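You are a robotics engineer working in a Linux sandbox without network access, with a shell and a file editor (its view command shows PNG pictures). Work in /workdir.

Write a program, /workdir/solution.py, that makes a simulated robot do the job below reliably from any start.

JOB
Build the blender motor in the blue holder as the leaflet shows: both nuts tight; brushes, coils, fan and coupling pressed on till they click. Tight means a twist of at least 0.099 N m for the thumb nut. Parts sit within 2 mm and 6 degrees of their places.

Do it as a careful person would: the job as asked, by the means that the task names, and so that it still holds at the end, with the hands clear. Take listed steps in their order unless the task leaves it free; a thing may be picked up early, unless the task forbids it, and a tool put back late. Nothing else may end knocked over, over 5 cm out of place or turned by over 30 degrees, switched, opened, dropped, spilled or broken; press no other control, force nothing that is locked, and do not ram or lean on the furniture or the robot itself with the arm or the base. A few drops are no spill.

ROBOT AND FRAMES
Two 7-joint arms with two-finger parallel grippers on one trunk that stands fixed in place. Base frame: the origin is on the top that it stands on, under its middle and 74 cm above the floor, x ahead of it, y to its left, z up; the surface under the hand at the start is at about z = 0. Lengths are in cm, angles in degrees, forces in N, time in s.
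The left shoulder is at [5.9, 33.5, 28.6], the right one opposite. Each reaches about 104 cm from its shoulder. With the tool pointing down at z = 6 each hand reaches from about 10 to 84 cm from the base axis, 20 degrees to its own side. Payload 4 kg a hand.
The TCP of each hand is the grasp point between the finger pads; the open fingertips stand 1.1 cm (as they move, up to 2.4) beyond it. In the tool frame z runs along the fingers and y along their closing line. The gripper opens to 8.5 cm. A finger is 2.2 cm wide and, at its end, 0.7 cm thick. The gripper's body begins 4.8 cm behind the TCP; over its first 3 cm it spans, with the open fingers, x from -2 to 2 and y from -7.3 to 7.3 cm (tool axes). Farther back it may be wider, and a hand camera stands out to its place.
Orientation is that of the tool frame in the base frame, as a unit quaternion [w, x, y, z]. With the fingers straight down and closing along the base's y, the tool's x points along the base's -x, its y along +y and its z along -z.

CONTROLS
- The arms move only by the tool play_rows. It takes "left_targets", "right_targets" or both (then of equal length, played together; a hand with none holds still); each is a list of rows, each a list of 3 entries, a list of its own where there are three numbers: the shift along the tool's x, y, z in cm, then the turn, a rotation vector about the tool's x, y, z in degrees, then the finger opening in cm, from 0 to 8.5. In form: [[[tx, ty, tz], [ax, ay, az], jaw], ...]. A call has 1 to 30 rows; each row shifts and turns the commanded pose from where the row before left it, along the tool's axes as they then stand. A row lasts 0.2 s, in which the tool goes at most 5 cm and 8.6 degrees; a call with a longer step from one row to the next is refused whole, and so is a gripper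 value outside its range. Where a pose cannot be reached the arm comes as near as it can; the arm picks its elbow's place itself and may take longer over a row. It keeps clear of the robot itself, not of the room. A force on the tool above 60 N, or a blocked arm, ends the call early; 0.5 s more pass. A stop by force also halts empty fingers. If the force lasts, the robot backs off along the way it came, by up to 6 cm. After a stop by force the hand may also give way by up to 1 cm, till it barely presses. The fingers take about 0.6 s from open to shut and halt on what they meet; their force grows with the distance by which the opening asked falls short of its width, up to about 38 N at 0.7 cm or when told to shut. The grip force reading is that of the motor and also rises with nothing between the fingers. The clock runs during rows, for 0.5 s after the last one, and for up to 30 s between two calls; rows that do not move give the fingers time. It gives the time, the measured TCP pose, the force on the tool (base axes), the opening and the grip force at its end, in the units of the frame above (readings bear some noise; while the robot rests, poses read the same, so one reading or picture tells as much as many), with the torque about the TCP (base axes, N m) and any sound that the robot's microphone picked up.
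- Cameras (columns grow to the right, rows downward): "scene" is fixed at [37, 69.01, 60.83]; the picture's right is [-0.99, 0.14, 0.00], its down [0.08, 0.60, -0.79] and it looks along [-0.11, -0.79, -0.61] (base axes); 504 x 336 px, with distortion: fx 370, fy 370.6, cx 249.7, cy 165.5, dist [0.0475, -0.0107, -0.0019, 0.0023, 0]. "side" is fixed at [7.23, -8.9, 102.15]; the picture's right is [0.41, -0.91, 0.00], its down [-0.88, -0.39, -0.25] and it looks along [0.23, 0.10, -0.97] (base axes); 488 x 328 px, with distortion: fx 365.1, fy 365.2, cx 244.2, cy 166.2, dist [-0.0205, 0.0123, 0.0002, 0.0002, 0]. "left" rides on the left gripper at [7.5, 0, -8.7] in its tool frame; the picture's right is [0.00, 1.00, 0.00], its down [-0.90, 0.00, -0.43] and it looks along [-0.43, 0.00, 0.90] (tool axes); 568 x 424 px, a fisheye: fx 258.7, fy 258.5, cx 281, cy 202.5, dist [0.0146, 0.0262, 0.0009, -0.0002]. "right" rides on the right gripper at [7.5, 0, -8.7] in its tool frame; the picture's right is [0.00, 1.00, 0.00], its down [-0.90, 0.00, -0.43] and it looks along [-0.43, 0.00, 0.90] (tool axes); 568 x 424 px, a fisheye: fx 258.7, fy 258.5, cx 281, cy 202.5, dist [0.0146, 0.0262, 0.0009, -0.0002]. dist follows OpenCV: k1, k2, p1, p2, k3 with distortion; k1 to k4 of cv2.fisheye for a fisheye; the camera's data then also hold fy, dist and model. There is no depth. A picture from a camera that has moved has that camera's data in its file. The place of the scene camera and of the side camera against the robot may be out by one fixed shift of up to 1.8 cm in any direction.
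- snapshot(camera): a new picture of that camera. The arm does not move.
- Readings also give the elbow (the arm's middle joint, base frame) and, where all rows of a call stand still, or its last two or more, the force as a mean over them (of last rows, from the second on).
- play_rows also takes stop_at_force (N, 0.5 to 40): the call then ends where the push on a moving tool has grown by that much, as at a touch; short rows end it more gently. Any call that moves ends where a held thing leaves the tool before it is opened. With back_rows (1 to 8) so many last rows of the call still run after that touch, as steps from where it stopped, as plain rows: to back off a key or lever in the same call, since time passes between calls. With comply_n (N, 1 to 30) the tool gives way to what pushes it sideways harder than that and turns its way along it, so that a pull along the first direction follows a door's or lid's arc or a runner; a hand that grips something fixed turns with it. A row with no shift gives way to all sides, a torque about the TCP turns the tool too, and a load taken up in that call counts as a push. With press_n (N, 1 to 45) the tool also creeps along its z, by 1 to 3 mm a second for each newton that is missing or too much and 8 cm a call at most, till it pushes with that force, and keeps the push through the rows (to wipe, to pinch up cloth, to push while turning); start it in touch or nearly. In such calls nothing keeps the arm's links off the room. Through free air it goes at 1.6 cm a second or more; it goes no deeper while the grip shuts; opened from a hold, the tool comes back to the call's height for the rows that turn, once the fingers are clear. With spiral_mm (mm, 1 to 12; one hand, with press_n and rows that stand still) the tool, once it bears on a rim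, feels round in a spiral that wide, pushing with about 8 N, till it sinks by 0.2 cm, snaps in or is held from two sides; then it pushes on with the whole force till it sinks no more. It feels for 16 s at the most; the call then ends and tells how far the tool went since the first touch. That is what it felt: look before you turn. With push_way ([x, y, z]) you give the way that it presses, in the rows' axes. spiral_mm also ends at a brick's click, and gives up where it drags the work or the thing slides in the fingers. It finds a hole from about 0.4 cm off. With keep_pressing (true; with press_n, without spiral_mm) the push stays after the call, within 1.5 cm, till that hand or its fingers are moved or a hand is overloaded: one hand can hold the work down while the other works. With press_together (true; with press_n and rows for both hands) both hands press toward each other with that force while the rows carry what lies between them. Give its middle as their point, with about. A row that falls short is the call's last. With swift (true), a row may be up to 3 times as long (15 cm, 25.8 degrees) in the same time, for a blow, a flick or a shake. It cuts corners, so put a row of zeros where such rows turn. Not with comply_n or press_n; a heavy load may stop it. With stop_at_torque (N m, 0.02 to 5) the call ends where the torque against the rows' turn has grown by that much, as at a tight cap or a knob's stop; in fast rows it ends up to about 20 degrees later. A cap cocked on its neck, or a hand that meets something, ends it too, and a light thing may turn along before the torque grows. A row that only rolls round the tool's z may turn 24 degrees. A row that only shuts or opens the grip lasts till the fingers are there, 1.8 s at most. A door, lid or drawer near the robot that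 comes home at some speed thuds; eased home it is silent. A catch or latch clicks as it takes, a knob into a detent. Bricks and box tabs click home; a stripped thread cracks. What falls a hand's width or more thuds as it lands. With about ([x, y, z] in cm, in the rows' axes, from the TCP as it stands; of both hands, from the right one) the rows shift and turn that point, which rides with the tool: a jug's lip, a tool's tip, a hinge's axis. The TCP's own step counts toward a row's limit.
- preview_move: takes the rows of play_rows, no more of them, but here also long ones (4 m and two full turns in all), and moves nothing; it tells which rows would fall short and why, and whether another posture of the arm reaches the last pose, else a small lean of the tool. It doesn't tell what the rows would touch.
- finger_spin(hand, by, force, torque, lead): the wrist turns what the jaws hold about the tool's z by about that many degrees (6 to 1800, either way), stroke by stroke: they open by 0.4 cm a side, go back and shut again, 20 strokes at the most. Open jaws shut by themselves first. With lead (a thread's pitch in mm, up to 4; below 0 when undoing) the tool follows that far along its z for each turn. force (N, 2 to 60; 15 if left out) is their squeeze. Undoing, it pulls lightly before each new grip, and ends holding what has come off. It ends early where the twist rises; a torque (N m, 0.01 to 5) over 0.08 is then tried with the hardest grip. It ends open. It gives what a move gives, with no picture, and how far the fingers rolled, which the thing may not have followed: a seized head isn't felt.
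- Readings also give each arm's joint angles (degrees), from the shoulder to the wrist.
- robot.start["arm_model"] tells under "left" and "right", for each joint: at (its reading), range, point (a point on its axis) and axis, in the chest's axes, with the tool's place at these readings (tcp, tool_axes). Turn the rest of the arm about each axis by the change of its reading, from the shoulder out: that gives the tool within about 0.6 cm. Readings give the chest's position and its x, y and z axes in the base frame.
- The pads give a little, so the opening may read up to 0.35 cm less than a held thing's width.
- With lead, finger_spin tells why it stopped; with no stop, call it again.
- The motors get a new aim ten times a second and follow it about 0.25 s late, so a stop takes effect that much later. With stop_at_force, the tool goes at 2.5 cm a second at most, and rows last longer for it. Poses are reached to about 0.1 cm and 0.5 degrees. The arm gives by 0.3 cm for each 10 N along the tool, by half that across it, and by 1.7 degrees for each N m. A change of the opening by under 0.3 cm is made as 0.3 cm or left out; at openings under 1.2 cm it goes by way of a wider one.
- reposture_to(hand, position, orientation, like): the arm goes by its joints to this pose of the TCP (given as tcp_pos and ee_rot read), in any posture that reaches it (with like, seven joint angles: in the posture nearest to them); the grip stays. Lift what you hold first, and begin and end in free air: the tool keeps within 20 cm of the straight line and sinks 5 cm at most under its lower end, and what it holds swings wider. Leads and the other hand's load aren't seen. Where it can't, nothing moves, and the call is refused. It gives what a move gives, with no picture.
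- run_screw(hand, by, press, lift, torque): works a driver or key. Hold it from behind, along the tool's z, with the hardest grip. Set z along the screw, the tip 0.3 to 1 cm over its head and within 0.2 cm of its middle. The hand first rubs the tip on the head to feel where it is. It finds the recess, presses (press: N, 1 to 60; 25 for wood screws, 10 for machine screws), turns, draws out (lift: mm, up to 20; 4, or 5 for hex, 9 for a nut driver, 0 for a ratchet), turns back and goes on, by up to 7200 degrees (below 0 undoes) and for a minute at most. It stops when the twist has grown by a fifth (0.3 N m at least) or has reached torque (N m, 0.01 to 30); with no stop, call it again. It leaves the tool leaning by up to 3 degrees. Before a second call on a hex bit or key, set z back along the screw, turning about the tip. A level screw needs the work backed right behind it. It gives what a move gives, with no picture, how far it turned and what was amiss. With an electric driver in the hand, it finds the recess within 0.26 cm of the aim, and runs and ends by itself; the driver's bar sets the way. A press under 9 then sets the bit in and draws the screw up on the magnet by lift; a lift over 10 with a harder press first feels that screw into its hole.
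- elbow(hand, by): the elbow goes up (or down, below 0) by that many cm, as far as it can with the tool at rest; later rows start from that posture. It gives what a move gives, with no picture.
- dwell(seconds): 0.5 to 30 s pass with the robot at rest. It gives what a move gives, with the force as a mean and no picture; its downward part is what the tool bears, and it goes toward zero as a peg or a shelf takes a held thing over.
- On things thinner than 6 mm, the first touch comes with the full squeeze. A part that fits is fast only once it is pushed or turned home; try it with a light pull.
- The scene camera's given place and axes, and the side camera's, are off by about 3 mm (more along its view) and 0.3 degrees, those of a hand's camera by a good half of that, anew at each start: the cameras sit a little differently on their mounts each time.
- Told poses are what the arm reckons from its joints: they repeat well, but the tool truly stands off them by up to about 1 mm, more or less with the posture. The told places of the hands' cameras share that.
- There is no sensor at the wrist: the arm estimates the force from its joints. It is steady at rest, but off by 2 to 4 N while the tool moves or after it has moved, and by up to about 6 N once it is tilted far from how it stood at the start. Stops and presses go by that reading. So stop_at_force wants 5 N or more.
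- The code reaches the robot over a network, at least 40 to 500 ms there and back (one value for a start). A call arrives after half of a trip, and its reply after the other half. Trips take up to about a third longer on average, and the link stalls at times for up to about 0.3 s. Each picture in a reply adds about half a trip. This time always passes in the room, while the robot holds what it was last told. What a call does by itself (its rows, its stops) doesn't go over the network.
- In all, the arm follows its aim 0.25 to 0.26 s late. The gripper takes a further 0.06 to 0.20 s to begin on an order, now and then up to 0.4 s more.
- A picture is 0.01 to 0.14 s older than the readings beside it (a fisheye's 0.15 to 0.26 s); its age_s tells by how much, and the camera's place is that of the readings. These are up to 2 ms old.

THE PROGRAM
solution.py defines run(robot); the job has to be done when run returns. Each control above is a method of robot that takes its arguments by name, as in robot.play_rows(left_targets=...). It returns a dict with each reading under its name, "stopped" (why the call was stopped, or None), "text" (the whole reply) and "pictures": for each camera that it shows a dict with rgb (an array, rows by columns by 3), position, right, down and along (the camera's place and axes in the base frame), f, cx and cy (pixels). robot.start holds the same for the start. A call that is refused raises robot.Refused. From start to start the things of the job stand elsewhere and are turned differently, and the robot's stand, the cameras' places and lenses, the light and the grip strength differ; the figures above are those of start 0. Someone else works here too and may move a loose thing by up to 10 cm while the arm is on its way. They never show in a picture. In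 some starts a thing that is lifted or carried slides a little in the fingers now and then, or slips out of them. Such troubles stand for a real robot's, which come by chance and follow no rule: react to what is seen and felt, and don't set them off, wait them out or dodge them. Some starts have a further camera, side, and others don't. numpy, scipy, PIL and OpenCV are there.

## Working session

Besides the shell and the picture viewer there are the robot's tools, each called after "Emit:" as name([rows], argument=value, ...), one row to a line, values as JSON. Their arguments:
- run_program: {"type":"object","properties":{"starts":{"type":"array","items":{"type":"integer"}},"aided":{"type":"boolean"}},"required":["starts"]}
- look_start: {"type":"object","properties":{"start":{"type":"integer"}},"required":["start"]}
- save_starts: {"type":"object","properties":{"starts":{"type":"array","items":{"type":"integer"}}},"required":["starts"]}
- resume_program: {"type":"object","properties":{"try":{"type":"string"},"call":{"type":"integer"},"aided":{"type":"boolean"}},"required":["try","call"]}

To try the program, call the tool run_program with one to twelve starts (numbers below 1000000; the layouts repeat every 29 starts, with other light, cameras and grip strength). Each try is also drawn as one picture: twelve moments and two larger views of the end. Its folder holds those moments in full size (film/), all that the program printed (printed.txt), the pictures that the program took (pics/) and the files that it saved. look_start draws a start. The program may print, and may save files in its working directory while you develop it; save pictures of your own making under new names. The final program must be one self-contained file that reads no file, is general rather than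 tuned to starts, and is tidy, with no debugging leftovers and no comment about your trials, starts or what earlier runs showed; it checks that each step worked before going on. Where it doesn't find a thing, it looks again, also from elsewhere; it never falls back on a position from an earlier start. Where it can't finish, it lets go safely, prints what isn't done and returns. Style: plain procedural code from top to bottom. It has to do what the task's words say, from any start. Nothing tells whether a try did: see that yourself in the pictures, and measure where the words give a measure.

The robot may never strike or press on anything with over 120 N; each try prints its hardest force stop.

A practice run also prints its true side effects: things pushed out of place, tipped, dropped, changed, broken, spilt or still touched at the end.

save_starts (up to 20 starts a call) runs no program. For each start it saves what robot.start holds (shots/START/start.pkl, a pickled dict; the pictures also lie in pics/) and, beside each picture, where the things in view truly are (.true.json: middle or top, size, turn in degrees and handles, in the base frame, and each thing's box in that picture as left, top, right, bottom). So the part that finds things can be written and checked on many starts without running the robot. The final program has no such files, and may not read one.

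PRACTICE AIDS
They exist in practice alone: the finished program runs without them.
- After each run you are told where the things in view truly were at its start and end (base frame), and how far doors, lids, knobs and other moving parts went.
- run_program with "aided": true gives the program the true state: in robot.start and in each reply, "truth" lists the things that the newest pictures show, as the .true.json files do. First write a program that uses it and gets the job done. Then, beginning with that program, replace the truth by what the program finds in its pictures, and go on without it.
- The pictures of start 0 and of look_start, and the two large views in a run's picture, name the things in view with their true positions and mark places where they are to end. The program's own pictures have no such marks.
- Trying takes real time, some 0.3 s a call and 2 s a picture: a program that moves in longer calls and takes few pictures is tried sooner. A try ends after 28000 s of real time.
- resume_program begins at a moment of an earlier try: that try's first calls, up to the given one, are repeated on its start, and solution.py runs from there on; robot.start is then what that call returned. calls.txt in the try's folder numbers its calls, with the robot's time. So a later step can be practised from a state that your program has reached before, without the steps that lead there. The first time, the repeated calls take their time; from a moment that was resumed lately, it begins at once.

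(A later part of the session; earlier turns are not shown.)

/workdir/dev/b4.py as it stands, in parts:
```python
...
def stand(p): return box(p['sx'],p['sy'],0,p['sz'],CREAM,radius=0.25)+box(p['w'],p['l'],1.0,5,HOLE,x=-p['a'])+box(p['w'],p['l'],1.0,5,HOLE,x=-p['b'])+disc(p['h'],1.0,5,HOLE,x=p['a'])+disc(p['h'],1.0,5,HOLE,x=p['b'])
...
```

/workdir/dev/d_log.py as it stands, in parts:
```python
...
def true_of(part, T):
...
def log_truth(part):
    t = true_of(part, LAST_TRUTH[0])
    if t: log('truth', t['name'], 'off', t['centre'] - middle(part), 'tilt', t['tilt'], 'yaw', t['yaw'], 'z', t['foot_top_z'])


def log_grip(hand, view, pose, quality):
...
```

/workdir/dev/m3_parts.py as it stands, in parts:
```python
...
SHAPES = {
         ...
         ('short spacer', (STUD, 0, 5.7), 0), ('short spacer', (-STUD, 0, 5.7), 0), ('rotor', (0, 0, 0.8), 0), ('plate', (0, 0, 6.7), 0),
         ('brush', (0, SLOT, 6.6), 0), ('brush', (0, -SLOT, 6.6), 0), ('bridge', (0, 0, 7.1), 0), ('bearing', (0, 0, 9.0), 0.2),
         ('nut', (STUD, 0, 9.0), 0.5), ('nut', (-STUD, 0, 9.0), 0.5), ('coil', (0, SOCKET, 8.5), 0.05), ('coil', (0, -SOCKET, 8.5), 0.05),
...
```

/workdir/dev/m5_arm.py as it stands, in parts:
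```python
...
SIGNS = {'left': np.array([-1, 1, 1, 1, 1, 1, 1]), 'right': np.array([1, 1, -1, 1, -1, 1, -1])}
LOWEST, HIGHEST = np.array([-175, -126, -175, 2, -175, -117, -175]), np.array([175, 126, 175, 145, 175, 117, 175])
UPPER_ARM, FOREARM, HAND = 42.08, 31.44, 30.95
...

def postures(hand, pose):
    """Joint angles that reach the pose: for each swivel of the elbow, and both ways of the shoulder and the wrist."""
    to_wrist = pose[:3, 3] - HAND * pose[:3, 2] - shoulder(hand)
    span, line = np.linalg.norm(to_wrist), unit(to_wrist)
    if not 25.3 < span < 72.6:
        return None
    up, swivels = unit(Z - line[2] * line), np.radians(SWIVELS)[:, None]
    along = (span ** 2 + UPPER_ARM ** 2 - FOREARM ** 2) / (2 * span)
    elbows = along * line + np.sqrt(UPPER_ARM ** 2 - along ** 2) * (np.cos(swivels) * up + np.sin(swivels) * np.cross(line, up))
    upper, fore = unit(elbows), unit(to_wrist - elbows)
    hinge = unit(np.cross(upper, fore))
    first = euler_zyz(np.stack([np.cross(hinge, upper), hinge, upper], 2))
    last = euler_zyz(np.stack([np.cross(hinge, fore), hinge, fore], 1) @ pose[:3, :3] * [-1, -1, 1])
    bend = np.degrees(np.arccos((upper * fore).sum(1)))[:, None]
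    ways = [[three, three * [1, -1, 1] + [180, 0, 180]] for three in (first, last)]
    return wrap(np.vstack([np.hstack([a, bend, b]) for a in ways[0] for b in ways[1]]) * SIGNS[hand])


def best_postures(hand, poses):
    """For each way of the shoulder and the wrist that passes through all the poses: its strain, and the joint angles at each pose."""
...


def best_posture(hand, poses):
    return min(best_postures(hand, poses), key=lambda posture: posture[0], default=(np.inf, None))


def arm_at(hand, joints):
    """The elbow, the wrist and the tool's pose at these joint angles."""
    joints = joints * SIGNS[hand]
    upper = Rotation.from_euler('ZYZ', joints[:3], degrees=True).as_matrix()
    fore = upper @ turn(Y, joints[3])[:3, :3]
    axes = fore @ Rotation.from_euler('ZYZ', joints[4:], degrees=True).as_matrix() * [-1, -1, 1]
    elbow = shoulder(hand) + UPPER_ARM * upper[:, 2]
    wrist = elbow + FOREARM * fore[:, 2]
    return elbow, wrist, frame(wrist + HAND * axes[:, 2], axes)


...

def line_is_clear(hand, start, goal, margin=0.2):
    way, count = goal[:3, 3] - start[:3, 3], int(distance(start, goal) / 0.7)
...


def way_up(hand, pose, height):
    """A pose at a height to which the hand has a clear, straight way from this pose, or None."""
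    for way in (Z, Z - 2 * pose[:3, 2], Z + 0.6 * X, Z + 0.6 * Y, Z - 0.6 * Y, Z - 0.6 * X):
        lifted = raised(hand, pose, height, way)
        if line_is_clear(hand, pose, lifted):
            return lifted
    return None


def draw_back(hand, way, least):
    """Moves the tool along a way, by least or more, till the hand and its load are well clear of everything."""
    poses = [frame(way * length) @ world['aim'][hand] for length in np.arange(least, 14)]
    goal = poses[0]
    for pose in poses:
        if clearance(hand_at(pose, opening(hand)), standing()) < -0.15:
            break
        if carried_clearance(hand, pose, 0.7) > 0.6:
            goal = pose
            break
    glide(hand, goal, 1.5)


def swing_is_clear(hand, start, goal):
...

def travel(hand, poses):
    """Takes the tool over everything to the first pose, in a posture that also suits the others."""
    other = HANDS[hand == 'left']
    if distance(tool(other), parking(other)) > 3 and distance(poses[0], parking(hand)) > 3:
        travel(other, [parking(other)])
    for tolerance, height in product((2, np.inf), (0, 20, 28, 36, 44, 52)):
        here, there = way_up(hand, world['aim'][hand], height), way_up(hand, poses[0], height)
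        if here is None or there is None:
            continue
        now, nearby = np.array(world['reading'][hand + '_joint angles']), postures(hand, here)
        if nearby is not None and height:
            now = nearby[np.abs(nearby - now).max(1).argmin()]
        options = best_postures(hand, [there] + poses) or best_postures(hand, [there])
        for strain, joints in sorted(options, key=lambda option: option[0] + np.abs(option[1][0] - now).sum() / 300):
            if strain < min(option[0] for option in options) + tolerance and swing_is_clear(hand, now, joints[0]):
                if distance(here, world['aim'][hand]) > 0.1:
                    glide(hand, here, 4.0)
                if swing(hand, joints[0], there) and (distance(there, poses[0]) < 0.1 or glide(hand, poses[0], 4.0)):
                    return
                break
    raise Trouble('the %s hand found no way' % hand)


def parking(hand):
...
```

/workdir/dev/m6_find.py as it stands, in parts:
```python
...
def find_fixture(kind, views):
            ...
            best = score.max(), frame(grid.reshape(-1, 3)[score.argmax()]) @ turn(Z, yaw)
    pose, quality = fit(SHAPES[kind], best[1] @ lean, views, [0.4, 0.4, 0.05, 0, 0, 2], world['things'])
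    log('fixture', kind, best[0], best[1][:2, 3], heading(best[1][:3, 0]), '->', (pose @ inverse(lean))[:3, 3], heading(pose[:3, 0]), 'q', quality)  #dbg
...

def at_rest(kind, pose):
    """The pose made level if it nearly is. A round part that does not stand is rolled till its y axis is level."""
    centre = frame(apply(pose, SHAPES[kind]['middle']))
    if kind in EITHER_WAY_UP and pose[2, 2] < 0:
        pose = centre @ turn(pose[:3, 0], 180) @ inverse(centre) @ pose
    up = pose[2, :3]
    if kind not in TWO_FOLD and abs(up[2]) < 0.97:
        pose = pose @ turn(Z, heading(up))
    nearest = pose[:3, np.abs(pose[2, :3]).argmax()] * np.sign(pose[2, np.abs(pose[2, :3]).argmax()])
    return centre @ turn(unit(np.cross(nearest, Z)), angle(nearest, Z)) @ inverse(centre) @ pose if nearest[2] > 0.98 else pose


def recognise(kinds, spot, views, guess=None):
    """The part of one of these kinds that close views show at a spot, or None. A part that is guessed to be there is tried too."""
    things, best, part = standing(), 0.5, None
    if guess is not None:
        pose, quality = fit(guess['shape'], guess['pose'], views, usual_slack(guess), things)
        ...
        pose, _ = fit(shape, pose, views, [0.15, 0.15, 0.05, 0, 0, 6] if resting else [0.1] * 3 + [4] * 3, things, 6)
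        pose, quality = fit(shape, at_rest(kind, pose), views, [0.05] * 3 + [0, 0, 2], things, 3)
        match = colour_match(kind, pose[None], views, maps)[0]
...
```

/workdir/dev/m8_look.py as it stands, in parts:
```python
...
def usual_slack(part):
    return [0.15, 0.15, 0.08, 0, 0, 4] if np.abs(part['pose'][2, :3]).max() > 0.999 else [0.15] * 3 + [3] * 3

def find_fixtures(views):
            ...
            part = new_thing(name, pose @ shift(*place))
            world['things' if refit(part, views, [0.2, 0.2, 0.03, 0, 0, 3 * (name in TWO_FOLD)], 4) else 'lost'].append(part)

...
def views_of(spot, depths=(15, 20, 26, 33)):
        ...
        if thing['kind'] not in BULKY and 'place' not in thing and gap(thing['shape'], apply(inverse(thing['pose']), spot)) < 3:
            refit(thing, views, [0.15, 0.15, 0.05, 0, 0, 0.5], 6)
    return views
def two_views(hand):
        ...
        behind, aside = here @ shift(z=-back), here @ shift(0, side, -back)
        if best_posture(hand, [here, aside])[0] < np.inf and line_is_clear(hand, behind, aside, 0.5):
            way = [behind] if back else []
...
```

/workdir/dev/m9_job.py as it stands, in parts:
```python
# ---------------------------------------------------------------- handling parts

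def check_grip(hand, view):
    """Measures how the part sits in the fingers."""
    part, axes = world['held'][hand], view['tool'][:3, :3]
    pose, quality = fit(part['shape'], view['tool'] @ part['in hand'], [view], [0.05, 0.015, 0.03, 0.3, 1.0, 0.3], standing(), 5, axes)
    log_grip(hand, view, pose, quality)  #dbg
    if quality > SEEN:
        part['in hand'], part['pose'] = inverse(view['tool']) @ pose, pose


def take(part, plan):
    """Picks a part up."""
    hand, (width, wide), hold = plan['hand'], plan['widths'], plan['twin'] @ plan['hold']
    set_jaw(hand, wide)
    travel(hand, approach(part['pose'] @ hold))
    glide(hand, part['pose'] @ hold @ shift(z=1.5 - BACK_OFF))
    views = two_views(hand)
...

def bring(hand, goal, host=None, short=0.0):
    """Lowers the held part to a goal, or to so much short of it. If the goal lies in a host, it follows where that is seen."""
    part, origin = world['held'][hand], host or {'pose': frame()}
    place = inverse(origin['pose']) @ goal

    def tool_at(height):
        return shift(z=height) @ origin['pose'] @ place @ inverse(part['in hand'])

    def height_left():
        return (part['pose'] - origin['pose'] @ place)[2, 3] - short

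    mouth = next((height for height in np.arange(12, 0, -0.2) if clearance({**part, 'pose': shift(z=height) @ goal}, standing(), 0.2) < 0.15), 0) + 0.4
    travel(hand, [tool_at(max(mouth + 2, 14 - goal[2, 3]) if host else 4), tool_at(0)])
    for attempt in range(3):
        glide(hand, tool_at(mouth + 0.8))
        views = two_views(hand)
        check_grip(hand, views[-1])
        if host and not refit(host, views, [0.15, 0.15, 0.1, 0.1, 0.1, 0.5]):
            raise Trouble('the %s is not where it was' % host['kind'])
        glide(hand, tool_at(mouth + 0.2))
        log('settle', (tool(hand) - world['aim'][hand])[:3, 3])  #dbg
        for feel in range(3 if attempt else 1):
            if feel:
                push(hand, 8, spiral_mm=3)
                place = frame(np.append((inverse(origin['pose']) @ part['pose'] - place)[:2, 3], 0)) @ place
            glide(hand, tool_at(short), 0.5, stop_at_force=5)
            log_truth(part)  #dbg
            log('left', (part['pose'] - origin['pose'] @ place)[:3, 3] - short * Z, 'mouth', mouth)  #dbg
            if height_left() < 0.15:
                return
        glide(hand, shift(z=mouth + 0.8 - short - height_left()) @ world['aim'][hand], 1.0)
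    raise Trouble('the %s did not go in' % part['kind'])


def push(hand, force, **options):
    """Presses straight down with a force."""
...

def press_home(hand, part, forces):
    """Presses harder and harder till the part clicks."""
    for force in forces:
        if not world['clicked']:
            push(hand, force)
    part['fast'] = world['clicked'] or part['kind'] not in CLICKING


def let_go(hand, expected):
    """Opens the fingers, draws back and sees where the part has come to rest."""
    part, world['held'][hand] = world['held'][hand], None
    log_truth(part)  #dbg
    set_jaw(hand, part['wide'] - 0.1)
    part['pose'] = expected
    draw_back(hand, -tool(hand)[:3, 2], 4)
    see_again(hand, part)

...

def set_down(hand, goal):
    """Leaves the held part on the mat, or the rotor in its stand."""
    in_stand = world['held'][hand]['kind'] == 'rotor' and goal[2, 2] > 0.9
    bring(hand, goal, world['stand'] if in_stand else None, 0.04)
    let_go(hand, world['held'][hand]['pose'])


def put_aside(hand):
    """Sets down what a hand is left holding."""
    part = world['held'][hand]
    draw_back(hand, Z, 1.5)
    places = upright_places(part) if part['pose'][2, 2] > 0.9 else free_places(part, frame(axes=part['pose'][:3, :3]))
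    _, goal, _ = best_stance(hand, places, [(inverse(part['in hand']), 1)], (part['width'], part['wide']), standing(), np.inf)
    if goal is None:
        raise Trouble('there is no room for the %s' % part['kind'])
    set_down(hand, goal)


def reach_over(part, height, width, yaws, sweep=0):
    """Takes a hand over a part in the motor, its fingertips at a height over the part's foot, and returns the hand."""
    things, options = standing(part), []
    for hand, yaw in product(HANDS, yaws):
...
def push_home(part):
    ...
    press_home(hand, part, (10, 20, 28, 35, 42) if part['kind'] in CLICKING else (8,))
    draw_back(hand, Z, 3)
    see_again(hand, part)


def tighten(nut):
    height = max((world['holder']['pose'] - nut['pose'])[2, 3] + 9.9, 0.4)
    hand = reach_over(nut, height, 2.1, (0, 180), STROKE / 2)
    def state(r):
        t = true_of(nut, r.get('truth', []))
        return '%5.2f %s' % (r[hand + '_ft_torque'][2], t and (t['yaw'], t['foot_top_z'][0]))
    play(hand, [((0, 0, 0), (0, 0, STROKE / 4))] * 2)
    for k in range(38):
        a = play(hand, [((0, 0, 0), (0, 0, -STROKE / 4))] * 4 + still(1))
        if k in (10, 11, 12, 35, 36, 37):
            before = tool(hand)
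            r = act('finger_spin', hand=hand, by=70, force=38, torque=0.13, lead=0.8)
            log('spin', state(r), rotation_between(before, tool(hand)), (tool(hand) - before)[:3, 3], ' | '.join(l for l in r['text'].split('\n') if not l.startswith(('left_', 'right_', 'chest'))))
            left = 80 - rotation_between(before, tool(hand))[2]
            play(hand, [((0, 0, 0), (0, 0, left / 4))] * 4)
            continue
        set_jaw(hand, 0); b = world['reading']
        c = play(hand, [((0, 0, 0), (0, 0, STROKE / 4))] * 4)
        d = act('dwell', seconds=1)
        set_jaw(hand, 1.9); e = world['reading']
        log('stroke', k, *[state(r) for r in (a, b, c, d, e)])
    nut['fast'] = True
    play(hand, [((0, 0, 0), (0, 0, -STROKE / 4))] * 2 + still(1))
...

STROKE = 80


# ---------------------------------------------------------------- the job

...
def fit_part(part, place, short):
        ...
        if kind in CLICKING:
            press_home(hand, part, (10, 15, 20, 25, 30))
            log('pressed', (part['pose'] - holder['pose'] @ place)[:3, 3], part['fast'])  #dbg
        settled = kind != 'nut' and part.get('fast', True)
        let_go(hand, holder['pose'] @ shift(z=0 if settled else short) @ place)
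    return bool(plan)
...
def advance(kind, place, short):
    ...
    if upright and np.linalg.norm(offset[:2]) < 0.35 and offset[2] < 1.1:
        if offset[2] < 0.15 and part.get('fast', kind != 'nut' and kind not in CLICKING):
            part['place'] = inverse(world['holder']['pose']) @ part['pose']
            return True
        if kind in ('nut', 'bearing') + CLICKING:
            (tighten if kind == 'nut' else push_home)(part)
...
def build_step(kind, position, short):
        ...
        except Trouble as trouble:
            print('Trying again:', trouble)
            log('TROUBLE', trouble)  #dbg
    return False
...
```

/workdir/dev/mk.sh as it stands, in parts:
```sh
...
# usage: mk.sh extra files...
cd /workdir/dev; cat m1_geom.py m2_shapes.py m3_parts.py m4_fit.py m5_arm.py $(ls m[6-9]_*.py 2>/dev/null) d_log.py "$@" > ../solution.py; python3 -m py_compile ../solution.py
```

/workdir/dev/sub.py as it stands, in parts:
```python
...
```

```bash
cd /workdir/dev && cp -r /workdir/dev /tmp/dev_027 2>/dev/null; cat > /tmp/ed.py <<'EOF'
import sys; sys.path.insert(0,'/workdir/dev')
from sub import *
f='m5_arm.py'
sub(f,"np.array([-175, -126, -175, 2, -175, -117, -175])","np.array([-175, 2, -175, 2, -175, 2, -175])")
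subdef(f,'postures','''
def postures(hand, pose):
    """Joint angles that reach the pose, one set for each swivel of the elbow. The shoulder and the wrist always bend the same way."""
    to_wrist = pose[:3, 3] - HAND * pose[:3, 2] - shoulder(hand)
    span, line = np.linalg.norm(to_wrist), unit(to_wrist)
    if not 25.3 < span < 72.6:
        return None
    up, swivels = unit(Z - line[2] * line), np.radians(SWIVELS)[:, None]
    along = (span ** 2 + UPPER_ARM ** 2 - FOREARM ** 2) / (2 * span)
    elbows = along * line + np.sqrt(UPPER_ARM ** 2 - along ** 2) * (np.cos(swivels) * up + np.sin(swivels) * np.cross(line, up))
    upper, fore = unit(elbows), unit(to_wrist - elbows)
    hinge = unit(np.cross(upper, fore))
    first = euler_zyz(np.stack([np.cross(hinge, upper), hinge, upper], 2))
    last = euler_zyz(np.stack([np.cross(hinge, fore), hinge, fore], 1) @ pose[:3, :3] * [-1, -1, 1])
    return np.column_stack([first, np.degrees(np.arccos((upper * fore).sum(1))), last]) * SIGNS[hand]
''')
s=open(f).read(); a=s.index('def best_postures'); b=s.index('def arm_at')
s=s[:a]+'''def best_posture(hand, poses):
    """The strain of the easiest posture that passes through all the poses, and its joint angles at each; or infinity and None."""
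    options = [postures(hand, pose) for pose in poses]
    if any(option is None for option in options):
        return np.inf, None
    options = np.array(options)
    margin = np.minimum(options - LOWEST, HIGHEST - options)
    strain = ((np.maximum(30 - margin, 0) / 20) ** 2).sum(2) + ((options[..., [0, 2, 4, 6]] / [170, 170, 140, 300]) ** 2).sum(2)
    strain = strain.max(0) + (SWIVELS / 50) ** 2
    strain[(margin.min((0, 2)) < 3) | (np.abs(np.diff(options, axis=0)) > 60).any((0, 2))] = np.inf
    return strain.min(), options[:, strain.argmin()] if strain.min() < np.inf else None


'''+s[b:]
open(f,'w').write(s)
subdef(f,'line_is_clear','''
def line_is_clear(hand, start, goal, margin, at_first):
    """Whether the hand and its load keep a margin along a line. It may grow to that from a smaller one."""
    way, count = goal[:3, 3] - start[:3, 3], int(distance(start, goal) / 0.7)
    return all(carried_clearance(hand, frame(way * k / count) @ start, margin + 0.1) > min(margin, at_first + 0.04 * k) for k in range(1, count + 1))
''')
subdef(f,'way_up','''
def way_up(hand, pose, height):
    """A pose at a height to which the hand has a clear, straight way from this pose, or None."""
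    for at_first in (0.2, carried_clearance(hand, pose, 0.3) - 0.2):
        for way in (Z, Z - 2 * pose[:3, 2], Z + 0.6 * X, Z + 0.6 * Y, Z - 0.6 * Y, Z - 0.6 * X):
            lifted = raised(hand, pose, height, way)
            if line_is_clear(hand, pose, lifted, 0.2, at_first):
                return lifted
    return None
''')
subdef(f,'draw_back','''
def draw_back(hand, way, least):
    """Moves the tool along a way, by least or more, till the hand and its load are well clear of everything."""
    poses = [frame(way * length) @ world['aim'][hand] for length in np.arange(least, 14)]
    goal, at_first = poses[0], clearance(hand_at(world['aim'][hand], opening(hand)), standing(), 0)
    for pose in poses:
        if clearance(hand_at(pose, opening(hand)), standing()) < at_first - 0.2:
            break
        if carried_clearance(hand, pose, 0.7) > 0.6:
            goal = pose
            break
    glide(hand, goal, 1.5)
''')
subdef(f,'travel','''
def travel(hand, poses):
    """Takes the tool over everything to the first pose, in a posture that also suits the others."""
    other = HANDS[hand == 'left']
    if distance(tool(other), parking(other)) > 3 and distance(poses[0], parking(hand)) > 3:
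        travel(other, [parking(other)])
    for height in (0, 20, 28, 36, 44, 52):
        here, there = way_up(hand, world['aim'][hand], height), way_up(hand, poses[0], height)
        if here is None or there is None:
            continue
        now, nearby = np.array(world['reading'][hand + '_joint angles']), postures(hand, here)
        if nearby is not None and height:
            now = nearby[np.abs(nearby - now).max(1).argmin()]
        strain, joints = best_posture(hand, [there] + poses)
        if joints is None:
            strain, joints = best_posture(hand, [there])
        if joints is not None and swing_is_clear(hand, now, joints[0]):
            if distance(here, world['aim'][hand]) > 0.1:
                glide(hand, here, 4.0)
            if swing(hand, joints[0], there) and (distance(there, poses[0]) < 0.1 or glide(hand, poses[0], 4.0)):
                return
    raise Trouble('the %s hand found no way' % hand)
''')
f='m8_look.py'
sub(f,"line_is_clear(hand, behind, aside, 0.5)","line_is_clear(hand, behind, aside, 0.5, 0.5)")
sub(f,"return [0.15, 0.15, 0.08, 0, 0, 4] if","return [0.15, 0.15, 0, 0, 0, 4] if")
sub(f,"[0.2, 0.2, 0.03, 0, 0, 3 * (name in TWO_FOLD)]","[0.2, 0.2, 0, 0, 0, 3 * (name in TWO_FOLD)]")
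sub(f,"[0.15, 0.15, 0.05, 0, 0, 0.5], 6)","[0.15, 0.15, 0, 0, 0, 0.5], 6)")
f='m6_find.py'
sub(f,"[0.4, 0.4, 0.05, 0, 0, 2]","[0.4, 0.4, 0, 0, 0, 2]")
subdef(f,'at_rest','''
def at_rest(kind, pose):
    """The pose made level, and set on the floor, if it nearly is. A round part that does not stand is rolled till its y axis is level."""
    centre = frame(apply(pose, SHAPES[kind]['middle']))
    if kind in EITHER_WAY_UP and pose[2, 2] < 0:
        pose = centre @ turn(pose[:3, 0], 180) @ inverse(centre) @ pose
    up = pose[2, :3]
    if kind not in TWO_FOLD and abs(up[2]) < 0.97:
        pose = pose @ turn(Z, heading(up))
    nearest = pose[:3, np.abs(pose[2, :3]).argmax()] * np.sign(pose[2, np.abs(pose[2, :3]).argmax()])
    if nearest[2] < 0.98:
        return pose
    pose = centre @ turn(unit(np.cross(nearest, Z)), angle(nearest, Z)) @ inverse(centre) @ pose
    drop = lowest(new_thing(kind, pose)) - floor_height(centre[:3, 3])
    return shift(z=-drop) @ pose if abs(drop) < 0.15 else pose
''')
sub(f,"at_rest(kind, pose), views, [0.05] * 3 + [0, 0, 2], things, 3)","at_rest(kind, pose), views, [0.05, 0.05, 0, 0, 0, 2], things, 3)")
f='m3_parts.py'
sub(f,"('brush', (0, SLOT, 6.6), 0), ('brush', (0, -SLOT, 6.6), 0)","('brush', (0, SLOT, 6.6), 0.05), ('brush', (0, -SLOT, 6.6), 0.05)")

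f='m9_job.py'
sub(f,'''handling parts
''','''handling parts

PROBES = [(0, 0), (0.1, 0), (-0.1, 0), (0, 0.1), (0, -0.1), (0.2, 0), (-0.2, 0)]       # where round its aim a hole is felt for
STROKE = 70         # how far the fingers turn a nut at a time; the shaft leaves room for no more
TWIST = 0.14        # N m, to which a nut is tightened

''')
sub(f,'''

STROKE = 80
''','')
subdef(f,'check_grip','''
def check_grip(hand, view):
    """Measures how the part sits in the fingers, and follows it if it has slid down in them."""
    part, axes = world['held'][hand], view['tool'][:3, :3]
    pose = view['tool'] @ part['in hand']
    lower, quality = fit(part['shape'], pose, [view], [0.03, 0.03, 0.3, 1, 1, 0.3], standing(), 14)
    moved = np.diff([project(view, apply(where, part['shape']['middle'])) for where in (pose, lower)], axis=0)
    log('slid?', (lower - pose)[:3, 3], moved, quality)  #dbg
    if quality > SEEN and (pose - lower)[2, 3] > 0.1 and np.linalg.norm(moved) > 1.6:
        pose = lower
    pose, quality = fit(part['shape'], pose, [view], [0.05, 0.015, 0.015, 0.3, 1.0, 0.3], standing(), 5, axes)
    log_grip(hand, view, pose, quality)  #dbg
    if quality > SEEN:
        part['in hand'], part['pose'] = inverse(view['tool']) @ pose, pose
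''')
subdef(f,'bring','''
def bring(hand, goal, host=None, short=0.0):
    """Lowers the held part to a goal, or to so much short of it. If the goal lies in a host, it follows where that is seen."""
    part, origin = world['held'][hand], host or {'pose': frame()}
    place = inverse(origin['pose']) @ goal

    def tool_at(height, aside=0 * Z):
        return frame(aside + height * Z) @ origin['pose'] @ place @ inverse(part['in hand'])

    mouth = next((height for height in np.arange(12, 0, -0.2) if clearance({**part, 'pose': shift(z=height) @ goal}, standing(), 0.2) < 0.15), 0) + 0.4
    tolerance = max(0.15, (mouth - short - 0.6) / 4) if host else 0.8
    # A brush comes in from the outside, so that it does not land on the commutator.
    outward = 0.4 * unit((goal - origin['pose'])[:3, 3] * [1, 1, 0]) * (host is not None and part['kind'] == 'brush')
    travel(hand, [tool_at(max(mouth + 2, 14 - goal[2, 3]) if host else 4, outward), tool_at(0)])
    for count in (1, 3, len(PROBES)):
        glide(hand, tool_at(mouth + 0.9, outward))
        views = two_views(hand)
        check_grip(hand, views[-1])
        if host and not refit(host, views, [0.15, 0.15, 0, 0, 0, 0.5]):
            raise Trouble('the %s is not where it was' % host['kind'])
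        log_seat(part, views, place)  #dbg
        glide(hand, tool_at(mouth, outward), stop_at_force=6)
        for along, across in PROBES[:count]:
            aside = along * np.cross(tool(hand)[:3, 1], Z) + across * tool(hand)[:3, 1]
            if count > 1 or outward.any():
                glide(hand, tool_at(mouth, aside), stop_at_force=6)
            glide(hand, tool_at(short, aside), 0.5, stop_at_force=5)
            left = (part['pose'] - origin['pose'] @ place)[2, 3] - short
            log_truth(part)  #dbg
            log('left', (part['pose'] - origin['pose'] @ place)[:3, 3] - short * Z, 'mouth', mouth, along, across)  #dbg
            if left < tolerance:
                return
            glide(hand, tool_at(mouth, aside), 1.0)
    raise Trouble('the %s did not go in' % part['kind'])
''')
s=open(f).read(); a=s.index('def push(hand'); b=s.index('def let_go')
s=s[:a]+'''def press_home(hand, part, forces):
    """Presses straight down, harder and harder, till the part clicks."""
    start = world['aim'][hand]
    for force in forces:
        if not world['clicked']:
            now = tool(hand)
            back = ((start - now)[:3, 3] * [1, 1, 0]) @ now[:3, :3], rotation_between(now, start)
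            play(hand, [back] + still(5), press_n=force, push_way=(-now[2, :3]).tolist())
            log_truth(part)  #dbg
    world['aim'][hand] = tool(hand)
    part['fast'] = world['clicked'] or part['kind'] not in CLICKING


'''+s[b:]
open(f,'w').write(s)
subdef(f,'let_go','''
def let_go(hand, expected, rise=0.0):
    """Opens the fingers, draws back and sees where the part has come to rest. Its height is known but for the rise."""
    part, world['held'][hand] = world['held'][hand], None
    log_truth(part)  #dbg
    set_jaw(hand, part['wide'] - 0.1)
    part['pose'] = expected
    draw_back(hand, -tool(hand)[:3, 2], 4)
    see_again(hand, part, rise)
''')
subdef(f,'see_again','''
def see_again(hand, part, rise):
    views = two_views(hand)
    if not refit(part, views, [0.08, 0.08, rise, 0, 0, 3] if rise else usual_slack(part)):
        forget(part)
    log_truth(part)  #dbg
    all_in_place(views, part)
''')
subdef(f,'set_down','''
def set_down(hand, goal):
    """Leaves the held part on the mat, or the rotor in its stand."""
    in_stand = world['held'][hand]['kind'] == 'rotor' and goal[2, 2] > 0.9
    bring(hand, goal, world['stand'] if in_stand else None, 0.04)
    let_go(hand, goal)
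''')
subdef(f,'put_aside','''
def put_aside(hand):
    """Sets down what a hand is left holding: upright if that can be done, else lying."""
    part = world['held'][hand]
    hold, widths = inverse(part['in hand']), (part['width'], part['wide'])
    draw_back(hand, Z, 1.5)
    for attitude in ATTITUDES:
        places = np.array(upright_places(part) if attitude[2, 2] > 0.9 else free_places(part, attitude)).reshape(-1, 1, 4, 4)
        places, _ = reachable((places @ twins(part['kind'])).reshape(-1, 4, 4), hold, 65)
        _, goal, _ = best_stance(hand, places, [(hold, 1)], widths, standing(), np.inf)
        if goal is not None:
            return set_down(hand, goal)
    raise Trouble('there is no room for the %s' % part['kind'])
''')
sub(f,"    draw_back(hand, Z, 3)\n    see_again(hand, part)\n","    draw_back(hand, Z, 3)\n    see_again(hand, part, 0.2)\n")
subdef(f,'tighten','''
def tighten(nut):
    """Screws a nut down, stroke by stroke, till the twist has twice running been reached."""
    seat = (world['holder']['pose'] - nut['pose'])[2, 3] + 9.0
    hand = reach_over(nut, max(seat + 0.9, 0.4), 2.1, (0, 180), STROKE / 2)
    middle_of_stroke, stops = world['aim'][hand], 0
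    for stroke in range(45):
        world['aim'][hand] = tool(hand)
        glide(hand, middle_of_stroke @ turn(Z, -STROKE / 2))
        reply = act('finger_spin', hand=hand, by=STROKE, force=38, torque=TWIST - 0.03 * (stops < 2), lead=0.8)
        log_truth(nut)  #dbg
        stops = stops + 1 if 'twist' in str(reply['stopped']) else 0
        if stops == 4:
            break
    for k in range(3):  #dbg
        world['aim'][hand] = tool(hand); glide(hand, middle_of_stroke @ turn(Z, -STROKE / 2)); set_jaw(hand, 0); glide(hand, middle_of_stroke @ turn(Z, STROKE / 2)); set_jaw(hand, 2.1); log_truth(nut)  #dbg
    nut['fast'], world['aim'][hand] = stops == 4, tool(hand)
    glide(hand, middle_of_stroke)
    draw_back(hand, Z, 3)
    nut['pose'] = shift(z=seat) @ nut['pose']
    see_again(hand, nut, 0.2)
''')
sub(f,"press_home(hand, part, (10, 15, 20, 25, 30))","press_home(hand, part, (12, 18, 24, 30))")
sub(f,"holder['pose'] @ shift(z=0 if settled else short) @ place)","holder['pose'] @ shift(z=0 if settled else short) @ place, 0.2)")
sub(f,'''        if offset[2] < 0.15 and part.get('fast', kind != 'nut' and kind not in CLICKING):
            part['place'] = inverse(world['holder']['pose']) @ part['pose']
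            return True
''','''        if offset[2] < 0.3 and part.get('fast', kind not in ('nut', 'bearing') + CLICKING):
            part['pose'] = frame(goal[:3, 3], part['pose'][:3, :3])
            part['place'] = inverse(world['holder']['pose']) @ part['pose']
            return True
''')
sub(f,"            print('Trying again:', trouble)\n","")
f='d_log.py'
sub(f,"    if t: log('truth', t['name'], 'off', t['centre'] - middle(part), 'tilt', t['tilt'], 'yaw', t['yaw'], 'z', t['foot_top_z'])",
"""    u = [u for u in LAST_TRUTH[0] if u['name'] == {'brush': 'brush plate', 'coil': 'bridge bracket'}.get(part['kind'], 'wound stator') and t and np.linalg.norm(np.subtract(u['centre'], t['centre'])[:2]) < 4]
    if t: log('truth', t['name'], 'off', t['centre'] - middle(part), 'tilt', t['tilt'], 'yaw', t['yaw'], 'z', t['foot_top_z'], *(('| host', np.subtract(t['centre'], u[0]['centre']) @ world['holder']['pose'][:3, :3], 'tilt', u[0]['tilt'], u[0]['foot_top_z']) if u else ()))""")
open(f,'a').write('''

def log_seat(part, views, place):
    name = {'brush': 'plate', 'coil': 'bridge'}.get(part['kind'])
    for seat in [t for t in world['things'] if t['kind'] == name and 'place' in t and place[2, 3] > 5]:
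        H = world['holder']['pose']
        pose, q = fit(seat['shape'], seat['pose'], views, [0.08, 0.08, 0.01, 3 if name == 'plate' else 0.2, 0.2, 1], standing(seat), 6, H[:3, :3])
        spot = apply(inverse(seat['pose']) @ H, place[:3, 3] + 0.5 * Z)
        t = true_of(seat, LAST_TRUTH[0])
        log('seat', name, (apply(pose, spot) - apply(seat['pose'], spot)) @ H[:3, :3], (seat['pose'][:3, :3] @ rotation_between(seat['pose'], pose)) @ H[:3, :3], 'q', q, *(('true', (t['centre'] - middle(seat)) @ H[:3, :3], t['tilt']) if t else ()), 'tool x', views[-1]['tool'][:3, 0] @ H[:3, :3])
''')
EOF
python3 /tmp/ed.py && ./mk.sh && grep -n best_postures *.py | head; time python3 p1.py 2>&1 | cut -c1-170
```

```text
Traceback (most recent call last):
  File "/workdir/dev/p1.py", line 8, in <module>
    things=[t for t in things if t['kind'] not in('brush','coil')]+[new_thing(k,at_rest(k,p)) for m,_,u,k,p in pickle.load(open('/tmp/rec.pkl','rb')) if m==n]
                                                                                ~~~~~~~^^^^^
  File "<string>", line 936, in at_rest
  File "<string>", line 902, in floor_height
KeyError: 'things'
real	0m1.592s
user	0m1.420s
sys	0m0.136s
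```

```bash
cd /workdir/dev && sed -i "s/^    things=\[t for t in things if t\['kind'\] not in/    world['things']=things; things=[t for t in things if t['kind'] not in/" p1.py; time python3 p1.py 2>&1 | cut -c1-150
```

```text
0 brush [ 35. -23.]: l 14 g1 t38 o-0.5 c0.56 p0.9 >  1s
0 brush [ 9. 23.]: r 10 g2 t-78 o0.8 c0.47 p0.9 > r 13 g1 t-38 o0.5 c0.56 p0.9 >  1s
0 coil [10.  1.]: r 2 g0 t90 o0.2 c0.94 p0.9 > r 12 g0 t60 o-0.2 c0.53 p0.9 >  2s
0 coil [16. 13.]: r 0 g0 t90 o0.0 c1.00 p0.9 > r 12 g0 t60 o-0.2 c0.53 p0.9 >  1s
5 brush [70.  1.]: l 4 g2 t-90 o-0.5 c0.89 p0.9 > l 13 g1 t-38 o0.5 c0.56 p0.9 >  1s
5 brush [67.  9.]: l 3 g0 t-180 o0.2 c0.61 p0.9 > l 11 g1 t-120 o0.8 c0.60 p0.9 > l 5 g1 t-112 o-0.5 c0.77 p0.9 > r 13 g1 t-38 o0.5 c0.56 p0.9 >  4s
5 coil [ 22. -17.]: r 12 g0 t52 o-0.2 c0.50 p0.9 >  0s
5 coil [20. -1.]: l 2 g1 t90 o-0.5 c0.99 p0.9 > l 12 g0 t60 o-0.2 c0.53 p0.9 >  1s
59 brush [40. -4.]: l 13 g1 t60 o0.0 c0.43 p0.9 >  0s
59 brush [ 46. -15.]: r 2 g2 t-90 o0.0 c0.99 p0.9 > r 13 g1 t-38 o0.5 c0.56 p0.9 >  1s
59 coil [61.  2.]: l 12 g0 t60 o-0.2 c0.53 p0.9 >  0s
59 coil [75. -8.]: r 2 g1 t90 o0.5 c0.99 p0.9 > r 12 g0 t60 o-0.2 c0.53 p0.9 >  1s
60 brush [ 40. -12.]: r 15 g1 t60 o-0.2 c0.29 p0.9 >  0s
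60 brush [ 52. -14.]: l 2 g2 t-90 o0.0 c0.99 p0.9 > l 13 g1 t-38 o0.5 c0.56 p0.9 >  1s
60 coil [61. 14.]: l 12 g0 t60 o-0.2 c0.53 p0.9 >  0s
60 coil [33.  5.]: l 8 g1 t90 o0.8 c0.26 p0.4 > l 12 g0 t60 o-0.2 c0.53 p0.9 >  9s
61 brush [54. -6.]: r 2 g2 t-90 o0.0 c0.99 p0.9 > r 13 g1 t-38 o0.5 c0.56 p0.9 >  1s
61 brush [ 49. -23.]: r 13 g1 t-38 o0.5 c0.56 p0.9 >  0s
61 coil [37.  9.]: l 12 g0 t60 o-0.2 c0.53 p0.9 >  0s
61 coil [91. -8.]: l 14 g0 t-38 o0.2 c0.33 p0.9 >  0s
62 brush [14.  9.]: r 14 g1 t52 o-0.2 c0.44 p0.9 >  1s
62 coil [46.  2.]: l 1 g1 t90 o0.0 c0.99 p0.9 > l 12 g0 t60 o-0.2 c0.53 p0.9 >  1s
62 brush [20.  7.]: r 4 g1 t-90 o0.5 c0.75 p0.9 > l 13 g1 t-38 o0.5 c0.56 p0.9 >  2s
62 coil [ 33. -21.]: l 1 g1 t90 o0.0 c0.99 p0.9 > l 12 g0 t60 o-0.2 c0.53 p0.9 >  1s
64 brush [43. 19.]: l 11 g1 t-30 o0.5 c0.82 p0.9 >  1s
64 brush [44. 24.]: l 13 g1 t60 o0.0 c0.43 p0.9 >  0s
64 coil [ 67. -11.]: r 1 g0 t90 o0.0 c1.00 p0.9 > l 12 g0 t60 o-0.2 c0.53 p0.9 >  1s
64 coil [78. 14.]: l 12 g0 t60 o-0.2 c0.53 p0.9 >  0s
65 brush [40. -8.]: r 2 g2 t-90 o0.0 c0.99 p0.9 > r 13 g1 t-38 o0.5 c0.56 p0.9 >  1s
65 brush [45. -6.]: r 13 g1 t-38 o0.5 c0.56 p0.9 >  0s
65 coil [57.  9.]: l 0 g0 t90 o0.0 c1.00 p0.9 > r 12 g0 t60 o-0.2 c0.53 p0.9 >  1s
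65 coil [4. 7.]: r 10 g0 t120 o0.8 c0.60 p0.9 > l 12 g0 t60 o-0.2 c0.53 p0.9 >  1s
66 brush [41. 15.]: l 2 g2 t-90 o0.0 c0.99 p0.9 > l 13 g1 t-38 o0.5 c0.56 p0.9 >  1s
66 brush [22. 10.]: l 14 g1 t45 o-0.5 c0.42 p0.9 >  1s
66 coil [17. -7.]: r 9 g0 t78 o0.8 c0.26 p0.9 > l 12 g0 t60 o-0.2 c0.53 p0.9 >  2s
66 coil [74. 15.]: l 0 g0 t90 o0.0 c1.00 p0.9 > l 12 g0 t60 o-0.2 c0.53 p0.9 >  1s
67 brush [38. 13.]: r 14 g1 t60 o0.0 c0.43 p0.9 >  0s
67 coil [71.  7.]: l 3 g1 t90 o-0.8 c0.90 p0.9 > l 12 g0 t60 o-0.2 c0.53 p0.9 >  1s
67 brush [ 77. -14.]: r 7 g1 t-102 o-0.8 c0.62 p0.4 > l 13 g1 t-38 o0.5 c0.56 p0.9 >  1s
67 coil [ 71. -13.]: r 0 g0 t90 o0.0 c1.00 p0.9 > l 12 g0 t60 o-0.2 c0.53 p0.9 >  1s
68 brush [45. 10.]: r 13 g1 t-38 o0.5 c0.56 p0.9 >  0s
68 coil [45.  3.]: r 0 g0 t90 o0.0 c1.00 p0.9 > r 12 g0 t52 o-0.2 c0.50 p0.9 >  2s
68 brush [30. 41.]: r 14 g1 t60 o0.0 c0.43 p0.9 >  0s
68 coil [ 42. -27.]: l 1 g0 t90 o-0.2 c0.94 p0.9 > l 12 g0 t60 o-0.2 c0.53 p0.9 >  1s
69 brush [70.  7.]: l 14 g1 t60 o0.0 c0.43 p0.9 >  0s
69 coil [52.  1.]: r 13 g0 t45 o-0.5 c0.50 p0.9 >  1s
69 brush [28. 25.]: r 15 g1 t60 o0.0 c0.43 p0.9 >  0s
69 coil [26.  5.]: r 9 g0 t22 o-0.8 c0.59 p0.9 >  1s
70 brush [39. 24.]: r 14 g1 t52 o-0.2 c0.44 p0.9 >  0s
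70 coil [ 31. -30.]: l 1 g0 t90 o0.0 c0.92 p0.9 > l 12 g0 t60 o-0.2 c0.53 p0.9 >  1s
70 brush [13. 26.]: r 8 g1 t168 o-0.8 c0.52 p0.4 > l 11 g1 t-120 o0.8 c0.60 p0.9 > l 5 g1 t-112 o-0.5 c0.77 p0.9 > r 13 g1 t-38 o0.5 c0.56 p0.9 >  7s
70 coil [ 22. -33.]: l 2 g1 t90 o0.5 c0.99 p0.9 > l 12 g0 t60 o-0.2 c0.53 p0.9 >  1s
71 brush [63. 21.]: l 2 g2 t-90 o0.0 c0.99 p0.9 > l 13 g1 t-38 o0.5 c0.56 p0.9 >  1s
71 brush [49. 13.]: r 11 g1 t60 o0.5 c0.81 p0.9 >  1s
71 coil [ 28. -10.]: l 12 g0 t60 o-0.2 c0.53 p0.9 >  0s
71 coil [ 20. -12.]: l 12 g0 t60 o-0.2 c0.53 p0.9 >  1s
real	1m0.194s
user	0m59.106s
sys	0m0.328s
```

Emit:
run_program(starts=[1,7,13,2], aided=true)

```text
start 1: the program ran to its end; ended at 1494 s after 921 calls; force stops 0; side effects: none; picture: runs/029_start1/film.png
truly, at the start (base frame, cm): wound stator middle [85.0, 11.4, 2.5], turned 162.0 degrees; wound rotor middle [51.2, -9.5, 6.7], turned 177.0 degrees; brush plate middle [75.5, 14.5, 1.3], turned 162.0 degrees; bridge bracket middle [82.1, 2.3, 1.6], turned 162.0 degrees; shaft bearing middle [25.6, 13.8, 0.8], turned -157.0 degrees; long spacer middle [19.7, 11.2, 1.4], turned -157.0 degrees; short spacer middle [13.7, 8.6, 0.9], turned -157.0 degrees; shaft bearing middle [28.1, 8.1, 0.8], turned -157.0 degrees; long spacer middle [22.2, 5.5, 1.4], turned -157.0 degrees; short spacer middle [16.2, 2.9, 0.9], turned -157.0 degrees; thumb nut middle [30.6, 2.4, 1.1], turned -157.0 degrees; carbon brush middle [46.2, -15.3, 0.6], turned -144.0 degrees; choke coil middle [74.8, -7.9, 0.6], turned 101.0 degrees; thumb nut middle [24.6, -0.2, 1.1], turned -157.0 degrees; carbon brush middle [40.3, -4.1, 0.6], turned -163.0 degrees; choke coil middle [60.7, 1.6, 0.6],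 turned -99.0 degrees
truly, at the end (base frame, cm): wound stator middle [50.0, 5.0, 4.4], turned 0.0 degrees; wound rotor middle [50.0, 5.0, 6.8], turned -165.0 degrees; brush plate middle [50.0, 5.0, 6.9], turned -180.0 degrees; bridge bracket middle [82.1, 2.3, 1.6], turned 162.0 degrees; shaft bearing middle [25.6, 13.8, 0.8], turned -157.0 degrees; long spacer middle [47.8, 5.0, 2.1], turned 171.0 degrees; shaft bearing middle [50.0, 5.0, 1.5], turned 150.0 degrees; long spacer middle [52.3, 5.0, 2.1], turned 172.0 degrees; short spacer middle [52.3, 5.0, 6.2], turned -173.0 degrees; thumb nut middle [30.6, 2.4, 1.1], turned -157.0 degrees; carbon brush middle [49.9, 3.2, 7.5], turned 0.0 degrees; choke coil middle [74.8, -7.9, 0.6], turned 101.0 degrees; thumb nut middle [24.6, -0.2, 1.1], turned -157.0 degrees; carbon brush middle [50.0, 6.9, 7.4], turned 0.0 degrees; choke coil middle [60.7, 1.6, 0.6], turned -99.0 degrees; cooling fan middle [72.6, 5.4, 0.9], turned 162.0 degrees
Not fitted: brush, bridge, bearing, nut, nut, coil, coil, fan, coupling

start 7: the program ran to its end; ended at 1884 s after 963 calls; force stops 2, the hardest at 70 N; side effects: none; picture: runs/029_start7/film.png
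truly, at the start (base frame, cm): wound stator middle [76.4, 7.5, 2.5], turned 180.0 degrees; wound rotor middle [45.8, 2.0, 6.7], turned -179.0 degrees; brush plate middle [66.4, 7.5, 1.3], turned 180.0 degrees; bridge bracket middle [76.4, -2.0, 1.6], turned 180.0 degrees; shaft bearing middle [27.0, 10.2, 0.8], turned 180.0 degrees; long spacer middle [20.5, 10.2, 1.4], turned -180.0 degrees; short spacer middle [14.0, 10.2, 0.9], turned -180.0 degrees; shaft bearing middle [27.0, 4.0, 0.8], turned 180.0 degrees; long spacer middle [20.5, 4.0, 1.4], turned -180.0 degrees; short spacer middle [14.0, 4.0, 0.9], turned -180.0 degrees; thumb nut middle [27.0, -2.2, 1.1], turned -180.0 degrees; carbon brush middle [40.3, -8.3, 0.6], turned 141.0 degrees; choke coil middle [56.6, 9.3, 0.6], turned 152.0 degrees; thumb nut middle [20.5, -2.2, 1.1], turned -180.0 degrees; carbon brush middle [45.2, -5.9, 0.6], turned 155.0 degrees; choke coil middle [3.8, 6.6, 0.6], turned 34.0 degrees
truly, at the end (base frame, cm): wound stator middle [45.0, 10.1, 4.4], turned 180.0 degrees; wound rotor middle [45.1, 10.0, 6.8], turned -165.0 degrees; brush plate middle [45.0, 10.0, 7.0], turned 180.0 degrees; bridge bracket middle [76.4, -2.0, 1.6], turned 180.0 degrees; shaft bearing middle [45.0, 10.1, 1.5], turned 120.0 degrees; long spacer middle [42.8, 10.0, 2.1], turned 155.0 degrees; short spacer middle [42.8, 10.1, 6.2], turned -179.0 degrees; shaft bearing middle [27.0, 4.0, 0.8], turned -180.0 degrees; long spacer middle [47.3, 10.1, 2.1], turned 139.0 degrees; short spacer middle [47.3, 10.1, 6.2], turned -167.0 degrees; thumb nut middle [27.0, -2.2, 1.1], turned 180.0 degrees; carbon brush middle [40.3, -8.3, 0.6], turned 141.0 degrees; choke coil middle [56.6, 9.3, 0.6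], turned 152.0 degrees; thumb nut middle [20.5, -2.2, 1.1], turned -180.0 degrees; carbon brush middle [45.0, 8.1, 7.4], turned 0.0 degrees; choke coil middle [3.8, 6.6, 0.6], turned 34.0 degrees
Not fitted: brush, brush, bridge, bearing, nut, nut, coil, coil, fan, coupling

start 13: the program ran to its end; ended at 1570 s after 914 calls; force stops 1, the hardest at 72 N; side effects: none; picture: runs/029_start13/film.png
truly, at the start (base frame, cm): wound stator middle [84.1, 9.0, 2.5], turned -179.0 degrees; wound rotor middle [53.8, 2.3, 6.7], turned 180.0 degrees; brush plate middle [74.1, 8.8, 1.3], turned -179.0 degrees; bridge bracket middle [84.4, -0.5, 1.6], turned -179.0 degrees; shaft bearing middle [37.0, 10.2, 0.8], turned 180.0 degrees; long spacer middle [30.5, 10.2, 1.4], turned -180.0 degrees; short spacer middle [24.0, 10.2, 0.9], turned -180.0 degrees; shaft bearing middle [37.0, 4.0, 0.8], turned 180.0 degrees; long spacer middle [30.5, 4.0, 1.4], turned -180.0 degrees; short spacer middle [24.0, 4.0, 0.9], turned -180.0 degrees; thumb nut middle [37.0, -2.2, 1.1], turned -180.0 degrees; carbon brush middle [62.5, 21.4, 0.6], turned 75.0 degrees; choke coil middle [28.3, -10.0, 0.6], turned -13.0 degrees; thumb nut middle [30.5, -2.2, 1.1], turned -180.0 degrees; carbon brush middle [49.2, 13.3, 1.2], turned 143.0 degrees; choke coil middle [20.3, -12.4, 0.6], turned -179.0 degrees
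truly, at the end (base frame, cm): wound stator middle [55.0, 9.9, 4.4], turned 180.0 degrees; wound rotor middle [55.0, 10.0, 6.8], turned 176.0 degrees; brush plate middle [55.0, 10.0, 6.9], turned 180.0 degrees; bridge bracket middle [84.4, -0.5, 1.6], turned -179.0 degrees; shaft bearing middle [55.0, 10.0, 1.5], turned 133.0 degrees; long spacer middle [57.3, 9.9, 2.1], turned 142.0 degrees; short spacer middle [57.3, 9.9, 6.2], turned -167.0 degrees; shaft bearing middle [37.0, 4.0, 0.8], turned -180.0 degrees; long spacer middle [52.7, 9.9, 2.1], turned 171.0 degrees; short spacer middle [52.8, 9.9, 6.2], turned -166.0 degrees; thumb nut middle [37.0, -2.2, 1.1], turned -180.0 degrees; carbon brush middle [62.5, 21.4, 0.6], turned 75.0 degrees; choke coil middle [26.6, -16.7, 0.6], turned 76.0 degrees; thumb nut middle [30.5, -2.2, 1.1], turned -180.0 degrees; carbon brush middle [55.0, 11.9, 7.3], turned -1.0 degrees; choke coil middle [20.3, -12.4, 0.6], turned -179.0 degrees
Not fitted: brush, brush, bridge, bearing, nut, nut, coil, coil, fan, coupling

start 2: the program ran to its end; ended at 1505 s after 908 calls; force stops 1, the hardest at 60 N; side effects: none; picture: runs/029_start2/film.png
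truly, at the start (base frame, cm): wound stator middle [81.1, 2.0, 2.5], turned 180.0 degrees; wound rotor middle [50.6, -3.1, 6.7], turned -174.0 degrees; brush plate middle [71.1, 2.1, 1.3], turned 180.0 degrees; bridge bracket middle [81.1, -7.5, 1.6], turned 180.0 degrees; shaft bearing middle [30.3, 10.6, 0.8], turned 147.0 degrees; long spacer middle [24.8, 14.1, 1.4], turned 147.0 degrees; short spacer middle [19.3, 17.6, 0.9], turned 147.0 degrees; shaft bearing middle [26.9, 5.3, 0.8], turned 147.0 degrees; long spacer middle [21.4, 8.9, 1.4], turned 147.0 degrees; short spacer middle [16.0, 12.4, 0.9], turned 147.0 degrees; thumb nut middle [23.6, 0.1, 1.1], turned 147.0 degrees; carbon brush middle [52.4, -14.3, 0.6], turned 64.0 degrees; choke coil middle [33.4, 5.3, 0.6], turned -44.0 degrees; thumb nut middle [18.1, 3.6, 1.1], turned 147.0 degrees; carbon brush middle [39.6, -12.0, 0.6], turned 180.0 degrees; choke coil middle [61.2, 14.3, 0.6], turned -130.0 degrees
truly, at the end (base frame, cm): wound stator middle [50.0, 5.1, 4.4], turned 0.0 degrees; wound rotor middle [50.0, 5.0, 6.8], turned -165.0 degrees; brush plate middle [50.0, 5.0, 6.9], turned 180.0 degrees; bridge bracket middle [81.1, -7.5, 1.6], turned 180.0 degrees; shaft bearing middle [50.0, 5.0, 1.5], turned 66.0 degrees; long spacer middle [47.7, 5.1, 2.1], turned 127.0 degrees; short spacer middle [47.7, 5.1, 6.2], turned 150.0 degrees; shaft bearing middle [26.9, 5.3, 0.8], turned 147.0 degrees; long spacer middle [52.3, 5.1, 2.1], turned 126.0 degrees; short spacer middle [52.2, 5.1, 6.2], turned 150.0 degrees; thumb nut middle [23.6, 0.1, 1.1], turned 147.0 degrees; carbon brush middle [69.1, 19.0, 0.6], turned 60.0 degrees; choke coil middle [33.4, 5.3, 0.6], turned -44.0 degrees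; thumb nut middle [18.1, 3.6, 1.1], turned 147.0 degrees; carbon brush middle [50.0, 3.2, 7.3], turned 0.0 degrees; choke coil middle [61.2, 14.3, 0.6], turned -130.0 degrees
Not fitted: brush, brush, bridge, bearing, nut, nut, coil, coil, fan, coupling
```

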